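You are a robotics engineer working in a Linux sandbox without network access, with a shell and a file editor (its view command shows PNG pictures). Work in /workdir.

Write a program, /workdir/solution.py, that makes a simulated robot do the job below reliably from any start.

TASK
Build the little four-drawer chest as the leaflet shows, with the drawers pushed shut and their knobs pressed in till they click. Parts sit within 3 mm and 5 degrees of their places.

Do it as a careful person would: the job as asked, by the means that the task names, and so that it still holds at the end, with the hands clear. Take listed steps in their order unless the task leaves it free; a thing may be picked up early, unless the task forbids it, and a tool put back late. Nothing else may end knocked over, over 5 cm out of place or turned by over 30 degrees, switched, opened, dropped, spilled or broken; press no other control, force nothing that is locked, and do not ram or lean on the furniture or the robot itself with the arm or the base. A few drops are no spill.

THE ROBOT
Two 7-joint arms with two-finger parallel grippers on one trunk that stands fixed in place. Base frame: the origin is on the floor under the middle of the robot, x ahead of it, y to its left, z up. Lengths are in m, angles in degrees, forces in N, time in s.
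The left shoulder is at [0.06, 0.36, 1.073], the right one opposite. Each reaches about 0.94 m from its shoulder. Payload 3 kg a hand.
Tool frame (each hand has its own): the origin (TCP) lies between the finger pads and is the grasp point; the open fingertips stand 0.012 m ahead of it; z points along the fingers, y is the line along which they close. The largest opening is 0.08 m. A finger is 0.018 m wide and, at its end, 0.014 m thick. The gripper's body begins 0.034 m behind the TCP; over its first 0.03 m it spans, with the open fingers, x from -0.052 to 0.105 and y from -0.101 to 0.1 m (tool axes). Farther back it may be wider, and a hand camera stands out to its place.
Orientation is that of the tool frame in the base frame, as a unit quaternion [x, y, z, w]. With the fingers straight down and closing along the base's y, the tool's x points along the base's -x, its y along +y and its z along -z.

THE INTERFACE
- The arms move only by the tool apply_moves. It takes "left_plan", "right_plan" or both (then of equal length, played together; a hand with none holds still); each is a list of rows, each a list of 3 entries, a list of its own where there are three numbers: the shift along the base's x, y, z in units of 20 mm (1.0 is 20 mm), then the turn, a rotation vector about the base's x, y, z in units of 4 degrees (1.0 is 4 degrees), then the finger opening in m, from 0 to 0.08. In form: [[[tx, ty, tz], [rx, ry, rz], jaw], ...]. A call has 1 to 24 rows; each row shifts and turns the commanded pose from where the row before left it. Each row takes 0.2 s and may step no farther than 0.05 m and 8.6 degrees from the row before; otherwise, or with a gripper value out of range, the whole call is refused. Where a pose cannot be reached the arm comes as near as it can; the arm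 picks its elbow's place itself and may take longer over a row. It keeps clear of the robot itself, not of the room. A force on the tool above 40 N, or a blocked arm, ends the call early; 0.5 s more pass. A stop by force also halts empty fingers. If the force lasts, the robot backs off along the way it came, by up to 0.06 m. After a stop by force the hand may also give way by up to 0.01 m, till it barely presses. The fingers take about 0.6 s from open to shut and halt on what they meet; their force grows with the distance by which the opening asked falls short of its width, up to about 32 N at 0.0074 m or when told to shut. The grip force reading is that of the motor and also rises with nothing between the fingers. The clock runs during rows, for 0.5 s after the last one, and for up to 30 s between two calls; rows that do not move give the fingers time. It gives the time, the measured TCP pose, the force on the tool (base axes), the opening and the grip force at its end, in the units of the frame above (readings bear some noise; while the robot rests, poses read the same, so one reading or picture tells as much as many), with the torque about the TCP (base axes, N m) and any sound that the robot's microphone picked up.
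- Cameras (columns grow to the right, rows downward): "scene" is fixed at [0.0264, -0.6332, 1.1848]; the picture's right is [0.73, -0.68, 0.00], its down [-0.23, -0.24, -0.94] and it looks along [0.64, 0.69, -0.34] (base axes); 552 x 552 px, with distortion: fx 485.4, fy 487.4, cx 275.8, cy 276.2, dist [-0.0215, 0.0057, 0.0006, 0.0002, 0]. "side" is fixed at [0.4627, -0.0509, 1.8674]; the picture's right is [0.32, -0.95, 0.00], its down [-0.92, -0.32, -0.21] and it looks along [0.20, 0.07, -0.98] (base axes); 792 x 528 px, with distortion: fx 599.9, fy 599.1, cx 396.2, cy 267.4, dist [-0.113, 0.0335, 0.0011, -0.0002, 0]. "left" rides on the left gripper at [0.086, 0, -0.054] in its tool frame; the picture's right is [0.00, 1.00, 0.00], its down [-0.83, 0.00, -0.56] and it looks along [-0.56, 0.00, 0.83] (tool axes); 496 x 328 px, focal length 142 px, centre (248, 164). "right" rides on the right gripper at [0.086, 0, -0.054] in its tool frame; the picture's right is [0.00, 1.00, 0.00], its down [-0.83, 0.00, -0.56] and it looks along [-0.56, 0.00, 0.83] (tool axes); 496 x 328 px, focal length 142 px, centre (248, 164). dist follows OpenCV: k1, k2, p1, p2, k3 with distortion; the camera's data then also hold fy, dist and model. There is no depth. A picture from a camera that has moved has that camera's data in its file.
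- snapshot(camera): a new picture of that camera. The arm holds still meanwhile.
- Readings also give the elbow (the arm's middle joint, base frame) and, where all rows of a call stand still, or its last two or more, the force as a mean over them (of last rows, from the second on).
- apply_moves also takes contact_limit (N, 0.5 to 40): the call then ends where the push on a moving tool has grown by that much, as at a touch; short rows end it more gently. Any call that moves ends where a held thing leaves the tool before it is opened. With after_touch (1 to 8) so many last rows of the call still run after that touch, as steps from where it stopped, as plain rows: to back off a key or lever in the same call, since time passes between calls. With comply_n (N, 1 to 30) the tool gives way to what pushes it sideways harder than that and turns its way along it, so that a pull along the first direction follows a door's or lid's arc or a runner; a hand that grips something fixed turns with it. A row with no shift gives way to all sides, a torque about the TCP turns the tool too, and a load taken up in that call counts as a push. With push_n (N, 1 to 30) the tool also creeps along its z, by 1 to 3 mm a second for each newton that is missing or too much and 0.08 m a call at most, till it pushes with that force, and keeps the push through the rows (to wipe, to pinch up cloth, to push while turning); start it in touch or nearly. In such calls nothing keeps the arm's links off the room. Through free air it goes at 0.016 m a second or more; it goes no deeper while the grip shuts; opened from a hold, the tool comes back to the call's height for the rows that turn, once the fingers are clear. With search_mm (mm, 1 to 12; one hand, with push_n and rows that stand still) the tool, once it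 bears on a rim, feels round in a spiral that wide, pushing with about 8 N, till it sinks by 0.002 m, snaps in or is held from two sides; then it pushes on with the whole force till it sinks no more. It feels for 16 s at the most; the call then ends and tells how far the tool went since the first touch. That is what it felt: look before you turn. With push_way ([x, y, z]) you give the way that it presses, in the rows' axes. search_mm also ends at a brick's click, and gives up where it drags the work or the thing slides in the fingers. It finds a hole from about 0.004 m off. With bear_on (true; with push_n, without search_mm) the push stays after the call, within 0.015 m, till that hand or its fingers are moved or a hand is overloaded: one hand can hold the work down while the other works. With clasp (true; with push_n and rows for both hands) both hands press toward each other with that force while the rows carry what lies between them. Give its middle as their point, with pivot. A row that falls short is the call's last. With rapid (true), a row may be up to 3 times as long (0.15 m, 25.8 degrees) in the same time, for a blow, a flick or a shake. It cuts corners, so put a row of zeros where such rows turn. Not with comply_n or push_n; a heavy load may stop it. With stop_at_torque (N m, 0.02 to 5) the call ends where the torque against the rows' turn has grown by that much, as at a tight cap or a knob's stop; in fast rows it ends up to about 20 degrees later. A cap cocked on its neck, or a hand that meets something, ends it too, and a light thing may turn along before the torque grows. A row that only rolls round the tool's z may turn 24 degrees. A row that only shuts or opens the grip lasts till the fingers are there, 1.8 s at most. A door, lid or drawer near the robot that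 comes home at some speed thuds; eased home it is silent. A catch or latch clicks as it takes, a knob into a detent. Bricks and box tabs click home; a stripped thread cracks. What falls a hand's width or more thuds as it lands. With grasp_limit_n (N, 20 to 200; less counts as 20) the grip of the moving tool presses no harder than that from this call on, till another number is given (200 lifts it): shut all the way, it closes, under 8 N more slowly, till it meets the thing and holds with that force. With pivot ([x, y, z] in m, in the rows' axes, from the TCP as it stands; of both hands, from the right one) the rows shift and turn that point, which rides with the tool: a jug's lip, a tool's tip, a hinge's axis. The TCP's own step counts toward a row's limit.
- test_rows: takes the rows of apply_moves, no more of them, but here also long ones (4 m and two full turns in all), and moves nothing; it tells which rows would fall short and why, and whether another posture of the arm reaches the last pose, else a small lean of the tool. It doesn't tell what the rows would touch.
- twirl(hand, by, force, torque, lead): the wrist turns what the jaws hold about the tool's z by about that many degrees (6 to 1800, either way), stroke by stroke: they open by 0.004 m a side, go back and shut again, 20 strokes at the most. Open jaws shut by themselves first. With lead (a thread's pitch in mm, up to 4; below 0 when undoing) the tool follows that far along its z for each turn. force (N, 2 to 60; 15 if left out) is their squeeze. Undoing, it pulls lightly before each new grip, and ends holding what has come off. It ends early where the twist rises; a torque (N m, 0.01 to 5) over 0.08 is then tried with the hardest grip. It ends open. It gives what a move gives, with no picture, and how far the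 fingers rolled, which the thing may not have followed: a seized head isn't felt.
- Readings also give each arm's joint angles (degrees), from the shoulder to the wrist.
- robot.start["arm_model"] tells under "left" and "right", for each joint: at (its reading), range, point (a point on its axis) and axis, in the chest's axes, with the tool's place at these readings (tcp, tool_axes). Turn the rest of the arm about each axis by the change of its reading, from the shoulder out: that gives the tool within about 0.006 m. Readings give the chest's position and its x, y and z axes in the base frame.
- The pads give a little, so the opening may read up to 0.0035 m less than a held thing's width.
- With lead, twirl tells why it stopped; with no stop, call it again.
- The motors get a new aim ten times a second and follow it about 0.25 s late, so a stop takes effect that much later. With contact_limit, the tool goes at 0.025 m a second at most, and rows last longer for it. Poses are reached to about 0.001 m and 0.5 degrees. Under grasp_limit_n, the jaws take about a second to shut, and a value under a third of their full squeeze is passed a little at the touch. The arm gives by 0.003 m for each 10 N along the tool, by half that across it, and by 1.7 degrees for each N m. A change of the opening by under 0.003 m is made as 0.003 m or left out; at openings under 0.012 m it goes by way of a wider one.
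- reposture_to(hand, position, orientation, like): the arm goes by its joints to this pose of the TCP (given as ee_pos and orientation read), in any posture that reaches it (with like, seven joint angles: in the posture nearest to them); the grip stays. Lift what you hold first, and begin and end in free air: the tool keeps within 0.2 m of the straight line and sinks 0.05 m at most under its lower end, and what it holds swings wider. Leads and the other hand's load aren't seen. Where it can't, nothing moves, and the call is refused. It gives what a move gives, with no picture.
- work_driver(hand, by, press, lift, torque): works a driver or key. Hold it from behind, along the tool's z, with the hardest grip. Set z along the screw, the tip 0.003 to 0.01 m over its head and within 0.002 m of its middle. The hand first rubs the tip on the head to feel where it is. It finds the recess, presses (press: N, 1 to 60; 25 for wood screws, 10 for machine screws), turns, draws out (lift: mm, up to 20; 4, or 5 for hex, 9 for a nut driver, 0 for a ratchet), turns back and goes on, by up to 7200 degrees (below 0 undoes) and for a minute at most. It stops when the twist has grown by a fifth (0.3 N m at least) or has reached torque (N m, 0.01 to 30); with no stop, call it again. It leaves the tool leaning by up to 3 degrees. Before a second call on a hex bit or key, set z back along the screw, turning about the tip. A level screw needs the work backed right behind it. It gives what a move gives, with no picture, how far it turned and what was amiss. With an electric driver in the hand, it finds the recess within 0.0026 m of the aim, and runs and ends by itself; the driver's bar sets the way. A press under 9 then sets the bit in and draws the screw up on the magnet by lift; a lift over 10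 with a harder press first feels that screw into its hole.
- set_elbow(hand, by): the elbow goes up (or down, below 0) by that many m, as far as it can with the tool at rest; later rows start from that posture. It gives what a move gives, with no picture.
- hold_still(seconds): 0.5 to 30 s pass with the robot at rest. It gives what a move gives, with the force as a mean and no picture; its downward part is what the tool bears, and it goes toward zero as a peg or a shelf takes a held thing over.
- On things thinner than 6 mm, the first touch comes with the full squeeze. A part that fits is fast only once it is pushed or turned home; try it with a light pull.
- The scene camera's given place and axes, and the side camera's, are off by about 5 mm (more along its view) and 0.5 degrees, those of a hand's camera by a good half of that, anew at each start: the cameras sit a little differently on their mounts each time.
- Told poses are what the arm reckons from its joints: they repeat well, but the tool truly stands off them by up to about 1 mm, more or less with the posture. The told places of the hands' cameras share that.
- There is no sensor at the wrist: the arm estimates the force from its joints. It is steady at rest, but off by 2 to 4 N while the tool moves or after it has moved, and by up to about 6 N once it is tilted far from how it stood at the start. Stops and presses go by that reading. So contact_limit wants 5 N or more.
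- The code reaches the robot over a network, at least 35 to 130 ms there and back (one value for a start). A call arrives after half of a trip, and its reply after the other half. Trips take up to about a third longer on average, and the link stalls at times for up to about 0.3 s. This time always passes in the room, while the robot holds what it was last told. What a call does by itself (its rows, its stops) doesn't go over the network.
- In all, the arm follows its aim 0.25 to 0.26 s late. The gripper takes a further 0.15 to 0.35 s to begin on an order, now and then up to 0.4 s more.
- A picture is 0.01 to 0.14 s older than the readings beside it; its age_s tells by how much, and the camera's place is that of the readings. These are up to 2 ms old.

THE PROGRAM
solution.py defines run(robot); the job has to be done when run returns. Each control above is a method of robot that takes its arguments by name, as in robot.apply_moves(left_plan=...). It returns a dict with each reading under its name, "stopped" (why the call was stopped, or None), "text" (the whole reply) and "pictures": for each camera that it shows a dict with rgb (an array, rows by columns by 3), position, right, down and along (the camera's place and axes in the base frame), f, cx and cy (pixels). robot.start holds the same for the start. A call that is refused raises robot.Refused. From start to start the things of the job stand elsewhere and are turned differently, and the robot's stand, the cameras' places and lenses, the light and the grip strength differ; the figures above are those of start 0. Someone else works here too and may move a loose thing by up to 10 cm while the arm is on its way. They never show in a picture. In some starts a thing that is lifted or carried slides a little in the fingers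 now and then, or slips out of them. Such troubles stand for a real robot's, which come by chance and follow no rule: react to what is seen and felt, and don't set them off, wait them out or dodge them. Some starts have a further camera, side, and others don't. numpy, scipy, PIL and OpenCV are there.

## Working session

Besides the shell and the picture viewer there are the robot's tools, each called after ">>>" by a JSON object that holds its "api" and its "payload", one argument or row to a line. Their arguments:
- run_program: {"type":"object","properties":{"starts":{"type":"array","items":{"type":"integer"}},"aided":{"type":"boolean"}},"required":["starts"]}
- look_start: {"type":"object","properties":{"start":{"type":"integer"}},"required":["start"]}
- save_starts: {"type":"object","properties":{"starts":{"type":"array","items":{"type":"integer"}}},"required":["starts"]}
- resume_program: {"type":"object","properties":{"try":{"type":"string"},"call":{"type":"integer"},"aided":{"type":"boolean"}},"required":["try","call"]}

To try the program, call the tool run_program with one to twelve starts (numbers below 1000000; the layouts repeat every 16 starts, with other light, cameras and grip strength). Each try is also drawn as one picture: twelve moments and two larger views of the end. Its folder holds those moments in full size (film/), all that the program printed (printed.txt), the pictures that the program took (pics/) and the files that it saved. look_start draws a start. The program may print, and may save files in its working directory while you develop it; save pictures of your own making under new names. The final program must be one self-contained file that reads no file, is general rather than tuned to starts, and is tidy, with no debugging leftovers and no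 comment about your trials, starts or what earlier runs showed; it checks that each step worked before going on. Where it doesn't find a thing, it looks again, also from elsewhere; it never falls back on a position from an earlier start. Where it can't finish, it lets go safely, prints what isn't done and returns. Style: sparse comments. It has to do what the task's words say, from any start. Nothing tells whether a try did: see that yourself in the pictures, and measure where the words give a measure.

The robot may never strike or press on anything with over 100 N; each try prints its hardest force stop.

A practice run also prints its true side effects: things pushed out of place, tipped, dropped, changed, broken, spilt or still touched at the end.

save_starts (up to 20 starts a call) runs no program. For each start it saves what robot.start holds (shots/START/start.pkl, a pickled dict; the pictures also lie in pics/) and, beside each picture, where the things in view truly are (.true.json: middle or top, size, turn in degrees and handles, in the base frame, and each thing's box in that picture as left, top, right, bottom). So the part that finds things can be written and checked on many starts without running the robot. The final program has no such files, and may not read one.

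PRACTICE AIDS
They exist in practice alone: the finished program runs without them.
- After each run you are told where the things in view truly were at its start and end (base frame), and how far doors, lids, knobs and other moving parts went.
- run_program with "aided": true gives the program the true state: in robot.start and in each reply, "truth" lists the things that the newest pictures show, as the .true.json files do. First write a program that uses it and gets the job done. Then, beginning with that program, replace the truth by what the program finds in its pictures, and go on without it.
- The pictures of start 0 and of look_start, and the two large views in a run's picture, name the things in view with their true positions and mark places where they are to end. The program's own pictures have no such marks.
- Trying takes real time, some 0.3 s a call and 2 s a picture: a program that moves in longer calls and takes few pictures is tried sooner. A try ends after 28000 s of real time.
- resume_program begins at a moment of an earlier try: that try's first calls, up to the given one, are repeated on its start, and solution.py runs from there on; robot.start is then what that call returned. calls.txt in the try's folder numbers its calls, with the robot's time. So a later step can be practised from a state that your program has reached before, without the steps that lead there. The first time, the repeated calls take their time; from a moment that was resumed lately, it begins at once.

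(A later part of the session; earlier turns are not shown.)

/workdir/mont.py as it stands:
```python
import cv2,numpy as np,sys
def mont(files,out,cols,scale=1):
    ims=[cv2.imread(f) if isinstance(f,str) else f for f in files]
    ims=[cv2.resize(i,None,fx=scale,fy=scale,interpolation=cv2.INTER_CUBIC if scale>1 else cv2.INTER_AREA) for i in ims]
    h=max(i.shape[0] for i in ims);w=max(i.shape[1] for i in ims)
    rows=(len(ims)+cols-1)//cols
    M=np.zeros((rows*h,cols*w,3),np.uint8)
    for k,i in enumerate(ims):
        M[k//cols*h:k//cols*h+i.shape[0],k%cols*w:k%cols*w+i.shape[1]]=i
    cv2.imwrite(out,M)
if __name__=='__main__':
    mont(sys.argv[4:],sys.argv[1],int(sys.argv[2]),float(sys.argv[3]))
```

```bash
cd /workdir && ls && wc -l src/*.py && cat build.py devlib.py
```

```text
build.py
collect1.py
devlib.py
dv.py
e1.py
e2.py
e3.py
e4.py
e5.py
e6.py
e7.py
lib.py
mont.py
mv.py
pics
runs
shots
solution.py
src
start0
t1.py
t10.py
t11.py
t12.py
t2.py
t3.py
t4.py
t5.py
t6.py
t7.py
t8.py
t9.py
tab.py
tab2.py
v
   73 src/a_base.py
   98 src/b_shapes.py
   21 src/c_parts.py
  170 src/d_vision.py
   45 src/e_kin.py
  123 src/f_arm.py
  530 total
import glob,sys
if len(sys.argv)>1:
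    s=''.join(open(f).read() for f in sorted(glob.glob('/workdir/src/[a-z]_*.py')))+open('/workdir/devlib.py').read()+'\n'+open(sys.argv[1]).read()
else:
    s=''.join(open(f).read() for f in sorted(glob.glob('/workdir/src/[a-z]_*.py')))
compile(s,'solution.py','exec')
open('/workdir/solution.py','w').write(s)

import pickle
np.set_printoptions(suppress=True,linewidth=200)
def show(T):
    return '%s r%s'%(np.round(T[:3,3]*1000,1),np.round(Rotation.from_matrix(T[:3,:3]).as_euler('xyz',degrees=True),1))
def truth_things(truth):
    out=[]
    for t in [t for t in truth if 'foot_top_z' in t]:
        x,y,z=t['centre']; T=flat(x,y,t['foot_top_z'][0],t['yaw']); n=t['name']
        m={'chest plinth':(PLINTH,mm(0,0,0)),'left side panel':(LEFT_SIDE,mm(-3,0,0)),'right side panel':(RIGHT_SIDE,mm(3,0,0)),'middle panel':(MIDDLE,mm(0,0,0)),'back panel':(BACK,mm(0,0,0)),'dowel':(DOWEL,mm(0,0,0)),'chest top':(TOP,mm(0,0,0)),'small drawer':(DRAWER,mm(0,0,0)),'drawer knob':(KNOB,mm(0,0,10))}
        if n in m: out.append(Thing(n,m[n][0],T@m[n][1]))
    return out
def tr(arm,name):
    return [(t['centre'],t['yaw'],t['tilt']) for t in arm.state['truth'] if t['name']==name]
def say(arm,tag,r=None):
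    extra='' if r is None else ' | '.join(l for l in r['text'].split('\n') if not l.startswith(('left_','right_','chest','time_s','left joints','right joints')))
    print(tag,show(arm.pose),'F',arm.force,'M',arm.reading('torque'),'w',arm.width,extra)
_call=Arm.call
def _traced(self,control,**a):
    r=_call(self,control,**a)
    extra=' | '.join(l for l in r['text'].split('\n') if not l.startswith(('left_','right_','chest','time_s','left joints','right joints','stops so far')))
    opts={k:v for k,v in a.items() if not k.endswith('_plan') and k not in('like','orientation','position')}
    n=len(a.get(self.hand+'_plan',[]))
    with open('trace.txt','a') as f: f.write('%.1f %s %s n%d %s %s F%s w%.4f %s\n'%(r['time_s'],self.hand[0],control[:5],n,opts or '',show(self.pose),self.force,self.width,extra[:200]))
    return r
Arm.call=_traced
```

```bash
cd /workdir && cat src/a_base.py src/b_shapes.py src/c_parts.py
```

```text
"""Builds the four-drawer chest. Parts are found by fitting their edges to the hand cameras' pictures."""
import itertools

import cv2
import numpy as np
from scipy import ndimage
from scipy.spatial import cKDTree
from scipy.spatial.transform import Rotation

MM = 0.001
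UP = np.array([0.0, 0.0, 1.0])
HANDS = ("left", "right")


# ---------------------------------------------------------------- frames

def frame(p=(0, 0, 0), R=None):
    T = np.eye(4)
    T[:3, 3] = p
    if R is not None:
        T[:3, :3] = R
    return T


def mm(x, y, z):
    return frame(np.array([x, y, z]) * MM)


def turn(axis, degrees):
    return frame(R=Rotation.from_euler(axis, degrees, degrees=True).as_matrix())


def inv(T):
    return frame(-T[:3, :3].T @ T[:3, 3], T[:3, :3].T)


def move(T, points):
    return np.asarray(points) @ T[:3, :3].T + T[:3, 3]


def shifted(T, d):
    return frame(d) @ T


def nudged(T, step):
    """T shifted by step[:3] and turned about its own origin by step[3:], in its parent's axes."""
    return frame(T[:3, 3] + step[:3], Rotation.from_rotvec(step[3:]).as_matrix() @ T[:3, :3])


def between(A, B):
    return np.r_[B[:3, 3] - A[:3, 3], Rotation.from_matrix(B[:3, :3] @ A[:3, :3].T).as_rotvec()]


def apart(A, B):
    d = between(A, B)
    return np.linalg.norm(d[:3]), np.degrees(np.linalg.norm(d[3:]))


def yaw_of(T):
    return np.degrees(np.arctan2(T[1, 0], T[0, 0]))


def flat(x, y, z, yaw):
    return frame((x, y, z)) @ turn("z", yaw)


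def wrap(degrees):
    return (degrees + 180) % 360 - 180


def unit(v):
    return v / np.maximum(np.linalg.norm(v, axis=-1, keepdims=True), 1e-12)


# ---------------------------------------------------------------- shapes

class Shape:
    """Boxes (x0, x1, y0, y1, z0, z1); rods and hole rims (axis, centre, radius[, half length]). In mm."""

    def __init__(self, boxes=(), rods=(), holes=(), step=2.0):
        self.given = (list(boxes), list(rods), list(holes))
        self.boxes = np.array(boxes, float).reshape(-1, 3, 2) * MM
        self.rods = [(a, np.array(c) * MM, r * MM, h * MM) for a, c, r, h in rods]
        lines = self._box_edges(step * MM)
        for axis, centre, radius, half in self.rods:
            for sign in (-1, 1):
                end = np.eye(3)[axis] * sign
                lines.append(self._ring(axis, centre + end * half, radius, end, 1))
        for axis, centre, radius in holes:
            centre, side = np.array(centre) * MM, np.eye(3)[axis]
            out = -side if self.holds(centre[None] + side * 2e-4)[0] else side
            lines.append(self._ring(axis, centre, radius * MM, out, 0))
        self.points, self.tangents, self.outward = (np.vstack([l[i] for l in lines]) for i in range(3))
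        self.line = np.concatenate([np.full(len(l[0]), i) for i, l in enumerate(lines)])
        self.low, self.high = self.points.min(0), self.points.max(0)

    @staticmethod
    def _ring(axis, centre, radius, end, bulge):
        a = np.linspace(0, 2 * np.pi, 24, endpoint=False)[:, None]
        u, v = np.eye(3)[(axis + 1) % 3], np.eye(3)[(axis + 2) % 3]
        radial = np.cos(a) * u + np.sin(a) * v
        return centre + radius * radial, np.cos(a) * v - np.sin(a) * u, end + bulge * radial

    def _box_edges(self, step):
        spans = {}
        for box, axis in itertools.product(self.boxes, range(3)):
            for a, b in itertools.product(box[(axis + 1) % 3], box[(axis + 2) % 3]):
                spans.setdefault((axis, round(a, 6), round(b, 6)), []).extend(box[axis])
        lines = []
        for (axis, a, b), ends in spans.items():
            t, u, v = np.eye(3)[[axis, (axis + 1) % 3, (axis + 2) % 3]]
            count = max(1, int(round((max(ends) - min(ends)) / step)))
            along = min(ends) + (np.arange(count) + 0.503) / count * (max(ends) - min(ends))
            points = along[:, None] * t + a * u + b * v
            corners = np.array([u + v, u - v, v - u, -u - v])
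            filled = np.array([self.holds(points + 5e-5 * c) for c in corners]).T
            keep = filled.sum(1) % 2 == 1
            if keep.any():
                lines.append((points[keep], np.tile(t, (keep.sum(), 1)), -(filled @ corners)[keep]))
        return lines

    def holds(self, points):
        p = points[:, None]
        return ((p > self.boxes[..., 0]) & (p < self.boxes[..., 1])).all(2).any(1)

    def outline(self, eye):
        """Edge samples as seen from eye: the fixed ones and the rods' two sides."""
        parts = [(self.points, self.tangents, self.outward, self.line)]
        for i, (axis, centre, radius, half) in enumerate(self.rods):
            t = np.eye(3)[axis]
            across = (eye - centre) * (1 - t)
            lean = min(radius / np.linalg.norm(across), 1.0)
            along = np.linspace(-half, half, max(3, int(2 * half / MM)))[1:-1, None] * t
            for sign in (-1, 1):
                out = lean * unit(across) + sign * np.sqrt(1 - lean ** 2) * np.cross(t, unit(across))
                parts.append((centre + radius * out + along, np.tile(t, (len(along), 1)),
                              np.tile(out, (len(along), 1)), np.full(len(along), 900 + 2 * i + (sign > 0))))
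        return [np.concatenate(column) for column in zip(*parts)]

    def hides(self, eye, points):
        hidden = boxes_hide(self.boxes, eye, points)
        for axis, centre, radius, half in self.rods:
            side = np.arange(3) != axis
            o, d = eye - centre, points - eye + 1e-12
            a, b = (d[:, side] ** 2).sum(1), d[:, side] @ o[side]
            root = np.sqrt(np.maximum(b * b - a * (o[side] @ o[side] - radius ** 2), 0))
            caps = (np.array([[-half], [half]]) - o[axis]) / d[:, axis]
            near, far = np.maximum((-b - root) / a, caps.min(0)), np.minimum((root - b) / a, caps.max(0))
            hidden |= (near < far) & (near < 1) & (far > 0)
        return hidden


def boxes_hide(boxes, eye, points):
    t = (boxes[None] - eye[:, None]) / (points - eye + 1e-12)[:, None, :, None]
    near, far = np.minimum(t[..., 0], t[..., 1]).max(2), np.maximum(t[..., 0], t[..., 1]).min(2)
    return ((near < far) & (near < 1) & (far > 0)).any(1)


def mirrored(boxes):
    return [(-b[1], -b[0]) + tuple(b[2:]) for b in boxes]



def joined(members):
    """One shape of several, each given with its place in mm."""
    boxes, rods, holes = [], [], []
    for shape, place in members:
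        boxes += [np.add(box, np.repeat(place, 2)) for box in shape.given[0]]
        rods += [(rod[0], np.add(rod[1], place), *rod[2:]) for rod in shape.given[1]]
        holes += [(hole[0], np.add(hole[1], place), hole[2]) for hole in shape.given[2]]
    return Shape(boxes, rods, holes)

# Parts in their own axes: x to the right as seen from the chest's front, y to the back, z up from the foot.
PITCH = 67.3
SLOT_WALLS = [(6.25, PITCH - 6.25, -50.25, 56.25, 14, 22), (PITCH + 6.25, 92, -50.25, 56.25, 14, 22)]
PLINTH = Shape([(-92, 92, -72, 72, 0, 14), (-92, 92, -72, -50.25, 14, 22), (-92, 92, 56.25, 72, 14, 22),
                (-6.25, 6.25, 43.25, 56.25, 14, 22)] + SLOT_WALLS + mirrored(SLOT_WALLS))
SIDE_BOXES = [(-6, 6, -53, 41, 0, 104), (-6, 1, 41, 47.6, 0, 104), (-6, 6, 47.6, 53, 0, 104), (6, 12, -50, 40, 54, 59)]
LEFT_SIDE = Shape(SIDE_BOXES, holes=[(2, (0, -3, 104), 4.25)])
RIGHT_SIDE = Shape(mirrored(SIDE_BOXES), holes=[(2, (0, -3, 104), 4.25)])
MIDDLE = Shape([(-6, 6, -46.5, 46.5, 0, 104), (-12, 12, -43.5, 46.5, 54, 59)])
BACK = Shape([(-65.5, 65.5, -3, 3, 0, 95.5)])
DOWEL = Shape(rods=[(2, (0, 0, 15), 4, 15)])
TOP = Shape([(-86, 86, -60, 60, 0, 14)], rods=[(0, (0, 0, 31), 7, 39)],
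            holes=[(2, (-PITCH, 0, 14), 4.25), (2, (PITCH, 0, 14), 4.25)])
DRAWER_WALL = [(22.5, 27, -37.5, 46.5, 0, 43.5)]
DRAWER = Shape([(-27, 27, -46.5, -37.5, 0, 43.5), (-22.5, 22.5, 42, 46.5, 0, 40.5), (-22.5, 22.5, -37.5, 42, 0, 4)]
               + DRAWER_WALL + mirrored(DRAWER_WALL), holes=[(1, (0, -46.5, 22), 3)])
KNOB = Shape(rods=[(1, (0, -6.7, 0), 9, 6), (1, (0, 2.3, 0), 5, 3), (1, (0, 9, 0), 3, 3.7)])
RACK = Shape([(-145, 145, -155, 155, 0, 9)], step=4)
BOARD = Shape([(-140, 140, -125, 125, 0, 9)], step=4)
```

```bash
cd /workdir && cat src/d_vision.py src/e_kin.py src/f_arm.py
```

```text
# ---------------------------------------------------------------- vision

MOUNT = frame((0.086, 0, -0.054), np.array([[0, 1, 0], [-0.8269, 0, -0.5624], [-0.5624, 0, 0.8269]]).T)
BODY_ROW = 268


class Thing:
    """A part and its pose: in the base frame, or in the tool frame of the hand that holds it."""

    def __init__(self, name, shape, pose=None):
        self.name, self.shape, self.pose, self.hand = name, shape, pose, None
        self.match = 0.0


class Eye:
    """A hand's camera; its mount is refined from what it sees."""

    def __init__(self, hand):
        self.hand, self.pose = hand, MOUNT.copy()


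class View:
    def __init__(self, picture, eye, jaw, other_tool=None):
        self.eye, self.jaw = eye, jaw
        self.rgb = np.asarray(picture["rgb"], np.float32)
        self.rgb = self.rgb * (100 / max(self.rgb[:BODY_ROW].mean(), 20)) ** 0.5
        axes = np.array([picture[k] for k in ("right", "down", "along")]).T
        self.tool = frame(picture["position"], Rotation.from_matrix(axes).as_matrix()) @ inv(MOUNT)
        self.tools = {hand: self.tool if hand == eye.hand else other_tool for hand in HANDS}
        self.f, self.centre = picture["f"], np.array([picture["cx"], picture["cy"]]) - 0.5
        j = jaw / 2 / MM
        finger = [(-10.5, 10.5, j, j + 16, -12, 13), (-12, 12, j + 2, j + 29, -60, -9)]
        self.fingers = np.array(finger + [(a, b, -d, -c, e, f) for a, b, c, d, e, f in finger]).reshape(-1, 3, 2) * MM

    @property
    def camera(self):
        return self.tool @ self.eye.pose

    def parent(self, thing):
        return self.tools[thing.hand] if thing.hand else np.eye(4)

    def placed(self, thing):
        return self.parent(thing) @ thing.pose

    def project(self, points):
        c = move(inv(self.camera), points)
        return c[..., :2] / np.maximum(c[..., 2:], 1e-3) * self.f + self.centre

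    def onto_level(self, pixels, z):
        pixels = np.atleast_2d(pixels)
        rays = np.c_[(pixels - self.centre) / self.f, np.ones(len(pixels))] @ self.camera[:3, :3].T
        origin = self.camera[:3, 3]
        return origin + rays * (z - origin[2]) / np.minimum(rays[:, 2:], -1e-3)

    def sees(self, points, things=(), border=4):
        u, v = self.project(points).T
        seen = (u > border) & (u < self.rgb.shape[1] - 1 - border) & (v > border) & (v < BODY_ROW)
        origin = self.camera[:3, 3]
        seen[seen] = ~boxes_hide(self.fingers, self.eye.pose[:3, 3], move(inv(self.tool), points[seen]))
        for thing in things:
            if thing.pose is None or not seen.any():
                continue
            back = inv(self.placed(thing))
            eye, local = move(back, origin), move(back, points[seen])
            bounds = np.c_[thing.shape.low, thing.shape.high][None]
            hidden = boxes_hide(bounds, eye, local)
            if hidden.any():
                hidden[hidden] = thing.shape.hides(eye, local[hidden])
                seen[seen] = ~hidden
        return seen

    def sample(self, pixels, image=None):
        pixels = pixels.astype(np.float32)
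        return cv2.remap(self.rgb if image is None else image, pixels[..., 0], pixels[..., 1], cv2.INTER_CUBIC,
                         borderMode=cv2.BORDER_REPLICATE)

    def edges(self, thing, scene=(), crowd=2.0):
        """The visible edge samples of a thing: own points, pixels, pixel normals and line numbers."""
        T = self.placed(thing)
        points, tangents, outward, line = thing.shape.outline(move(inv(T), self.camera[:3, 3]))
        keep = self.sees(move(T, points + 1e-4 * outward), [thing] + [s for s in scene if s is not thing])
        points, tangents, line = points[keep], tangents[keep], line[keep]
        pixels = self.project(move(T, points))
        step = self.project(move(T, points + MM * tangents)) - pixels
        normals = unit(step)[:, ::-1] * [1, -1]
        keep = np.linalg.norm(step, axis=1) > 0.1
        if crowd and len(pixels) > 1:
            i, j = cKDTree(pixels).query_pairs(crowd + 1.5, output_type="ndarray").T
            gap = np.abs(((pixels[i] - pixels[j]) * normals[i]).sum(1))
            clash = (line[i] != line[j]) & (gap < crowd) & (np.abs((normals[i] * normals[j]).sum(1)) > 0.9)
            keep[i[clash]] = keep[j[clash]] = False
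        return points[keep], pixels[keep], normals[keep], line[keep]

    def find_edges(self, pixels, normals, line, reach):
        """For each sample, the offset along its normal to the likeliest picture edge, and that edge's strength."""
        offsets = np.arange(-np.ceil(reach) - 1.5, np.ceil(reach) + 1.6, 0.5)
        grid = pixels[:, None] + offsets[None, :, None] * normals[:, None]
        along = normals[:, None, ::-1] * [1, -1]
        profile = sum(self.sample(grid + s * along) for s in (-1, 0, 1)) / 3
        slope = (profile[:, 2:] - profile[:, :-2]) / (0.5 + profile.mean((1, 2), keepdims=True) / 200)
        total, count = slope.copy(), np.ones(len(slope))
        for k in (1, 2):
            same = (line[k:] == line[:-k]) & (np.linalg.norm(pixels[k:] - pixels[:-k], axis=1) < 7)
            for here, there in ((slice(k, None), slice(None, -k)), (slice(None, -k), slice(k, None))):
                total[here] += slope[there] * same[:, None, None]
                count[here] += same
        size = np.linalg.norm(total, axis=2) / count[:, None]
        before, peak, after = size[:, :-2], size[:, 1:-1], size[:, 2:]
        offsets = offsets[2:-2]
        merit = np.where((peak > before) & (peak >= after), peak ** 0.7 * np.exp(-(offsets / reach) ** 2), 0)
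        rows, best = np.arange(len(size)), merit.argmax(1)
        a, b, c = before[rows, best], peak[rows, best], after[rows, best]
        offset = offsets[best] + np.clip(0.25 * (c - a) / np.maximum(2 * b - a - c, 1e-6), -0.25, 0.25)
        return offset, np.where(merit[rows, best] > 0, b, 0)


def sigmas(x, y, z, rx, ry, rz):
    return np.r_[np.array([x, y, z]) * MM, np.radians([rx, ry, rz])]


ON_BENCH = sigmas(20, 20, 0, 0, 0, 10)


def fit(views, free, scene=(), reaches=(5, 3, 2, 1.5, 1.2), fixed=()):
    """Refines the poses of the things and eyes in free ({item: sigmas of its first guess}) from the views' edges."""
    items = list(free)
    things = [t for t in items if isinstance(t, Thing)] + list(fixed)
    scene = list(dict.fromkeys(things + list(scene)))
    first = [item.pose.copy() for item in items]
    spread = np.concatenate([free[item] for item in items])
    prior = 1 / np.maximum(spread, 1e-8) ** 2
    for reach in reaches:
        found = []
        for view, thing in itertools.product(views, things):
            points, pixels, normals, line = view.edges(thing, scene)
            if len(points):
                offset, strength = view.find_edges(pixels, normals, line, reach)
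                spacing = np.linalg.norm(np.gradient(pixels, axis=0), axis=1) if len(pixels) > 1 else 1
                weight = np.clip((strength - 3) / 15, 0, 1) * np.clip(spacing / 3, 0.1, 1)
                found.append((view, thing, points, pixels + offset[:, None] * normals, normals, weight, strength))
        for scale in (reach * 0.6, reach * 0.4, reach * 0.3):
            H = np.diag(prior)
            g = prior * np.concatenate([between(T, item.pose) for T, item in zip(first, items)])
            for view, thing, points, target, normals, weight, _ in found:
                error, blocks = edge_errors(view, thing, points, target, normals)
                J = np.hstack([blocks.get(item, np.zeros((len(error), 6))) for item in items])
                w = weight / (1 + (error / scale) ** 2) ** 2 / 0.7 ** 2
                H += J.T @ (J * w[:, None])
                g += J.T @ (w * error)
            for item, step in zip(items, np.linalg.solve(H, -g).reshape(-1, 6)):
                item.pose = nudged(item.pose, step)
    for thing in things:
        hits = [(np.abs(edge_errors(*f[:5])[0]) < 0.7) & (f[6] > 6) for f in found if f[1] is thing]
        thing.count = sum(map(len, hits))
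        thing.match = np.concatenate(hits).mean() if hits else 0.0
    return np.sqrt(np.diag(np.linalg.inv(H))).reshape(-1, 6)


def edge_errors(view, thing, points, target, normals):
    T, camera = view.placed(thing), view.camera
    world = move(T, points)
    c = move(inv(camera), world)
    ray = c[:, :2] / c[:, 2:]
    error = ((ray * view.f + view.centre - target) * normals).sum(1)
    slope = (np.c_[normals, -(normals * ray).sum(1)] * view.f / c[:, 2:]) @ camera[:3, :3].T
    R, Q = view.parent(thing)[:3, :3], view.tool[:3, :3]
    return error, {thing: np.c_[slope @ R, np.cross(world - T[:3, 3], slope) @ R],
                   view.eye: -np.c_[slope @ Q, np.cross(world - camera[:3, 3], slope) @ Q]}


# ---------------------------------------------------------------- kinematics

class Chain:
    """An arm's joints, from the robot's own arm model."""

    def __init__(self, model, chest):
        self.points = move(chest, np.array(model["point"]))
        self.axes = unit(np.array(model["axis"])) @ chest[:3, :3].T
        self.zero = np.radians(model["at"])
        self.limits = np.radians(model["range"])
        self.tool = chest @ frame(model["tcp"], Rotation.from_matrix(np.array(model["tool_axes"]).T).as_matrix())
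        self.shoulder = self.points[1]
        self.cross = np.array([np.cross(np.eye(3), a) for a in self.axes])

    def forward(self, q):
        """For postures (n, 7) in radians: the tool's axes and place, and each joint's point and axis."""
        R, p = np.tile(np.eye(3), (len(q), 1, 1)), np.zeros((len(q), 3))
        points, axes = [], []
        for point, axis, K, a in zip(self.points, self.axes, self.cross, (q - self.zero).T[..., None, None]):
            points.append(R @ point + p)
            axes.append(R @ axis)
            R = R @ (np.eye(3) + np.sin(a) * K + (1 - np.cos(a)) * (K @ K))
            p = points[-1] - R @ point
        return R @ self.tool[:3, :3], R @ self.tool[:3, 3] + p, np.stack(points, 1), np.stack(axes, 1)

    def solve(self, T, q, rounds=30):
        """Postures near q (n, 7) that reach T, and which of them do."""
        for _ in range(rounds):
            R, p, points, axes = self.forward(q)
            error = np.c_[T[:3, 3] - p, 0.3 * Rotation.from_matrix(T[:3, :3] @ R.transpose(0, 2, 1)).as_rotvec()]
            size = np.linalg.norm(error, axis=1)
            if size.max() < 3e-4:
                break
            J = np.concatenate([np.cross(axes, p[:, None] - points), 0.3 * axes], 2)
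            error *= np.minimum(1, 0.12 / (size + 1e-9))[:, None]
            step = J @ np.linalg.solve(J.transpose(0, 2, 1) @ J + 2e-4 * np.eye(6), error[..., None])
            q = np.clip(q + step[..., 0], *self.limits.T)
        return q, size < 1e-3

    def margin(self, q):
        """Degrees left to the nearest joint limit or to the stretched elbow."""
        return np.degrees(np.minimum(np.minimum(q - self.limits[:, 0], self.limits[:, 1] - q).min(1),
                                     q[:, 3] - np.radians(27)))


# ---------------------------------------------------------------- arms

OPEN = 0.08
DOWN = np.diag([-1.0, 1.0, -1.0, 1.0])


class Trouble(Exception):
    pass


def tool_at(p, heading, tilt=0, flip=False):
    """Fingers down, leaning by tilt toward heading; the camera is behind them, or ahead if flipped."""
    return frame(p) @ turn("z", heading) @ turn("y", -tilt) @ turn("z", 180 * flip) @ DOWN


def raised(T, dz):
    return shifted(T, UP * dz)


def at_height(T, z):
    return raised(T, z - T[2, 3])


class Arm:
    def __init__(self, robot, hand, state):
        self.robot, self.hand, self.state = robot, hand, state
        chest = frame(state["chest position"], np.array(state["chest axes"]).T)
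        self.chain = Chain(state["arm_model"][hand], chest)
        self.eye = Eye(hand)
        self.jaw = OPEN
        self.other = None

    def reading(self, name):
        return np.array(self.state[f"{self.hand}_{name}"])

    @property
    def pose(self):
        return frame(self.reading("ee_pos"), Rotation.from_quat(self.reading("orientation")).as_matrix())

    @property
    def force(self):
        return self.reading("wrist_force")

    @property
    def width(self):
        return float(self.reading("gripper_width"))

    @property
    def joints(self):
        return np.radians(self.reading("joint angles"))

    def call(self, control, **arguments):
        reply = getattr(self.robot, control)(**arguments)
        self.state.update(reply)
        return reply

    def row(self, step):
        return [[float(v) / 0.02 for v in step[:3]], [float(v) / 4 for v in np.degrees(step[3:])], float(self.jaw)]

    def play(self, steps, **options):
        for i in range(0, len(steps), 24):
            reply = self.call("apply_moves", **{self.hand + "_plan": [self.row(s) for s in steps[i:i + 24]]}, **options)
            if reply["stopped"]:
                break
        return reply

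    def steps(self, poses, pace, start=None):
        """Eased steps through the poses, each at most pace long."""
        steps, here = [], self.pose if start is None else start
        for T in poses:
            d = between(here, T)
            size = max(np.linalg.norm(d[:3]) / pace, np.degrees(np.linalg.norm(d[3:])) / 8)
            share = np.ones(max(1, int(np.ceil(size))))
            if len(share) > 1:
                share = np.r_[0.35, share[1:], 0.65, 0.25]
            steps += [d * s for s in share / share.sum()]
            here = T
        return steps

    def go(self, *poses, pace=0.04, jaw=None, **options):
        if jaw is not None:
            self.jaw = jaw
        return self.play(self.steps(poses, pace), **options)

    def shift(self, d, rows=1, **options):
        return self.play([np.r_[np.asarray(d) / rows, 0, 0, 0]] * rows, **options)

    def rest(self, rows=2, **options):
        return self.play([np.zeros(6)] * rows, **options)

    def settle(self, T, within=0.5 * MM, tries=4):
        for _ in range(tries):
            off, angle = apart(self.pose, T)
            if off < within and angle < 0.3:
                break
            self.play([between(self.pose, T) * 0.8, np.zeros(6)] if off < 0.01 and angle < 5 else self.steps([T], 0.02))

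    def grip(self, jaw, **options):
        self.jaw = jaw
        self.rest(1, **options)
        return self.width

    def look(self):
        picture = self.robot.snapshot(camera=self.hand)["pictures"][self.hand]
        return View(picture, self.eye, self.width, self.other.pose)

    def can_follow(self, *poses):
        chain = (self.pose,) + poses
        rows = [self.row(between(A, B)) for A, B in zip(chain, poses)]
        return "fall short" not in self.robot.test_rows(**{self.hand + "_plan": rows})["text"]

    def reposture(self, T, like):
        return self.call("reposture_to", hand=self.hand, position=T[:3, 3].tolist(),
                         orientation=Rotation.from_matrix(T[:3, :3]).as_quat().tolist(), like=np.degrees(like).tolist())


def make_arms(robot):
    state = dict(robot.start)
    left, right = (Arm(robot, hand, state) for hand in HANDS)
    left.other, right.other = right, left
    return left, right
```

```bash
cd /workdir && cat lib.py mv.py tab.py tab2.py && cat e7.py && ls runs shots && ls start0/pics
```

```text
import glob,pickle,json
exec(''.join(open(f).read() for f in sorted(glob.glob('/workdir/src/[a-y]_*.py'))))
from mont import mont
def overlay(v,things,scale=3,crop=None,scene=(),dots=True):
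    im=np.clip(255*(v.rgb[:,:,::-1]/255.)**0.75,0,255).astype(np.uint8)
    im=cv2.resize(im,None,fx=scale,fy=scale,interpolation=cv2.INTER_CUBIC)
    allp=[]
    for t in things:
        if t.pose is None: continue
        P,px,n,l=v.edges(t,list(things)+list(scene),crowd=0)
        allp.append(px)
        if dots:
            for p in px: cv2.circle(im,tuple(np.round(((p+0.5)*scale-0.5)*16).astype(int)),12,(255,255,0),-1,cv2.LINE_AA,4)
    if crop=='auto':
        a=np.vstack(allp); crop=(max(0,a[:,0].min()-8),a[:,0].max()+8,max(0,a[:,1].min()-8),a[:,1].max()+8) if len(a) else None
    if crop: im=im[int(crop[2]*scale):int(crop[3]*scale),int(crop[0]*scale):int(crop[1]*scale)]
    return np.ascontiguousarray(im[::-1,::-1])
def truth_things(truth):
    out=[]
    for t in [t for t in truth if 'foot_top_z' in t]:
        x,y,z=t['centre']; T=flat(x,y,t['foot_top_z'][0],t['yaw']); n=t['name']
        m={'chest plinth':(PLINTH,mm(0,0,0)),'left side panel':(LEFT_SIDE,mm(-3,0,0)),'right side panel':(RIGHT_SIDE,mm(3,0,0)),'middle panel':(MIDDLE,mm(0,0,0)),'back panel':(BACK,mm(0,0,0)),'dowel':(DOWEL,mm(0,0,0)),'chest top':(TOP,mm(0,0,0)),'small drawer':(DRAWER,mm(0,0,0)),'drawer knob':(KNOB,mm(0,0,10))}
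        if n in m: out.append(Thing(n,m[n][0],T@m[n][1]))
    return out
def show(T): 
    return '%s r%s'%(np.round(T[:3,3]*1000,2),np.round(Rotation.from_matrix(T[:3,:3]).as_euler('xyz',degrees=True),2))
def loadlog(f):
    log=pickle.load(open(f,'rb')); eyes={h:Eye(h) for h in HANDS}
    views=[View(p,eyes[h],r[h+'_gripper_width']) for h,r,p,t in log]
    return log,eyes,views
np.set_printoptions(suppress=True,linewidth=160)
def loadfit(run):
    log,eyes,views=loadlog(run+'/log.pkl')
    th=truth_things(max([l[3] for l in log],key=len))
    E,Ps=pickle.load(open(run+'/fit.pkl','rb'))
    for h in eyes: eyes[h].pose=E[h]
    for t,P in zip(th,Ps): t.pose=P
    return views,th
def fuse(pairs,ax,val,ur,vr,res=0.1,grid=5,dmax=0.2,scene=(),gamma=0.7):
    """pairs (view,thing); plane axis ax = val (mm) in the part's frame"""
    us=np.arange(ur[0],ur[1],res);vs=np.arange(vr[1],vr[0],-res)
    a,b=[i for i in range(3) if i!=ax]
    P=np.zeros((len(vs),len(us),3));P[...,a]=us[None];P[...,b]=vs[:,None];P[...,ax]=val
    S=np.zeros((len(vs),len(us),3));W=np.zeros((len(vs),len(us),1))+1e-9
    for v,t in pairs:
        T=v.placed(t); X=move(T,P*MM); d=X.mean((0,1))-v.camera[:3,3]; D=np.linalg.norm(d)
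        if D>dmax: continue
        c=abs(T[:3,ax]@d/D)
        Xs=X[::5,::5]; m=v.sees(Xs.reshape(-1,3),scene).reshape(Xs.shape[:2])
        m=cv2.resize(m.astype(np.float32),X.shape[1::-1])[...,None]*(c/D**2)**3
        im=v.sample(v.project(X)); S+=im*m; W+=m
    im=np.clip(255*(np.clip(S/W,0,255)/255)**gamma,0,255).astype(np.uint8)[...,::-1].copy()
    for g in np.arange(np.ceil(ur[0]/grid),ur[1]/grid)*grid:
        x=int(round((g-ur[0])/res)); cv2.putText(im,str(int(g)),(x-8,12),0,0.35,(0,255,255))
        for h in np.arange(np.ceil(vr[0]/grid),vr[1]/grid)*grid: cv2.circle(im,(x,int(round((vr[1]-h)/res))),1,(255,255,0),-1)
    for h in np.arange(np.ceil(vr[0]/grid),vr[1]/grid)*grid: cv2.putText(im,str(int(h)),(0,int(round((vr[1]-h)/res))+4),0,0.35,(0,255,255))
    return im
def loadpic(f,eye,jaw=0.08):
    d=json.load(open(f[:-4]+'.json')); d['rgb']=cv2.imread(f)[:,:,::-1]
    return View(d,eye,jaw)
import cv2,sys,numpy as np
from mont import mont
out,cols,scale=sys.argv[1],int(sys.argv[2]),float(sys.argv[3])
ims=[]
for f in sys.argv[4:]:
    i=cv2.imread(f)
    if i.shape[0]==328: i=i[::-1,::-1][30:]
    i=(255*(i/255.)**0.7).astype(np.uint8)
    ims.append(np.ascontiguousarray(i))
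mont(ims,out,cols,scale)
import json,glob,pickle,sys
for s in map(int,sys.argv[1:]):
    d=pickle.load(open(f'shots/{s}/start.pkl','rb'))
    print('== start',s,list(d['pictures']),d['left_ee_pos'],d['right_ee_pos'],d['chest position'], 'sh',d['arm_model']['left']['point'][0])
    seen={}
    for f in glob.glob(f'shots/{s}/pics/*.true.json'):
        for t in json.load(open(f))['things']:
            seen[(t['name'],tuple(t['centre']))]=t
    for k,t in sorted(seen.items()):
        print('  ',t['name'],t['centre'],t['size'],t['yaw'],t['tilt'],t['foot_top_z'],{k:v for k,v in t.items() if k not in('name','centre','size','yaw','tilt','foot_top_z','box')} or '')
import json,glob,pickle,sys,numpy as np
def truth(s):
    seen={}
    for f in glob.glob(f'shots/{s}/pics/*.true.json'):
        for t in json.load(open(f))['things']: seen[(t['name'],tuple(t['centre']))]=t
    return list(seen.values())
if __name__=='__main__':
  for s in range(22):
    d=pickle.load(open(f'shots/{s}/start.pkl','rb')); T=truth(s)
    g=lambda n:[t for t in T if t['name']==n]
    sh=np.array(d['arm_model']['left']['point'][1])+d['chest position']
    f=lambda t:'(%.3f %.3f %4d)'%(t['centre'][0],t['centre'][1],t['yaw'])
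    top=g('chest top')
    print(s,np.round(sh,2),'pl',*[f(t) for t in g('chest plinth')],'top',*[f(t)+' %.2f'%np.hypot(*(np.array(t['centre'][:2])-sh[:2])) for t in top],'back',*[f(t) for t in g('back panel')],'dow',*['(%.3f %.3f %s)'%(*t['centre'][:2],'R' if t['centre'][2]>0.76 else 'm') for t in g('dowel')],'k',*[f(t) for t in sorted(g('drawer knob'),key=lambda t:-t['centre'][1])[:1]])
def run(robot):
    st=dict(robot.start)
    if 'arm_model' not in st: st['arm_model']=pickle.load(open('/workdir/shots/7/start.pkl','rb'))['arm_model']
    robot.start=st
    L,R=make_arms(robot)
    L.eye.pose=nudged(MOUNT,np.array([-0.156,-1.237,1.716,-4.64,-2.32,-1.62])*1e-3)
    def truth(*names):
        r=robot.snapshot(camera='side'); print('   truth',[(t['name'][:7],t['centre'],t['yaw'],t['tilt']) for t in r['truth'] if t['name'][:7] in names and t['centre'][1]>0]); return r['truth']
    A=R

    P=flat(0.702,0.046,0.74,-90); A.jaw=0
    T=P@tool_at((-0.034,0.035,0.132+0.0124),90)
    L.go(at_height(T,1.02),raised(T,0.01),jaw=0); L.shift([0,0,-0.015],5,contact_limit=6); L.rest(4,push_n=28,bear_on=True)
    print(A.width,show(A.pose),A.force)
    for n in (6,8,10,12,14,17,20,24):
        r=A.rest(6,push_n=n,push_way=[1,0,0]); print(n,show(A.pose),A.force,L.force,[l for l in r['text'].split('\n') if 'click' in l or 'sound' in l],[k for k in r if 'sound' in k])
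        truth('chest p','drawer ')
        if 'click' in r['text']: break
    A.grip(0.03); A.shift([-0.03,0,0],3); A.look(); L.shift([0,0,0.1],3)
runs:
002_start10
004_start6
005_start7
006_start14
006_start4
007_start14
007_start4
008_start12
009_start7
010_start7
011_start7
012_start7
013_start7
014_start7
015_start7
016_start7
017_start7
018_start7
019_start7

shots:
0
1
10
100
1001
11
12
13
14
15
16
17
18
19
2
20
2002
21
3
3003
33
4
4004
49
5
5005
6
6006
7
7007
8
9
000_left.json
000_left.png
000_right.json
000_right.png
000_scene.json
000_scene.png
000_side.json
000_side.png
```

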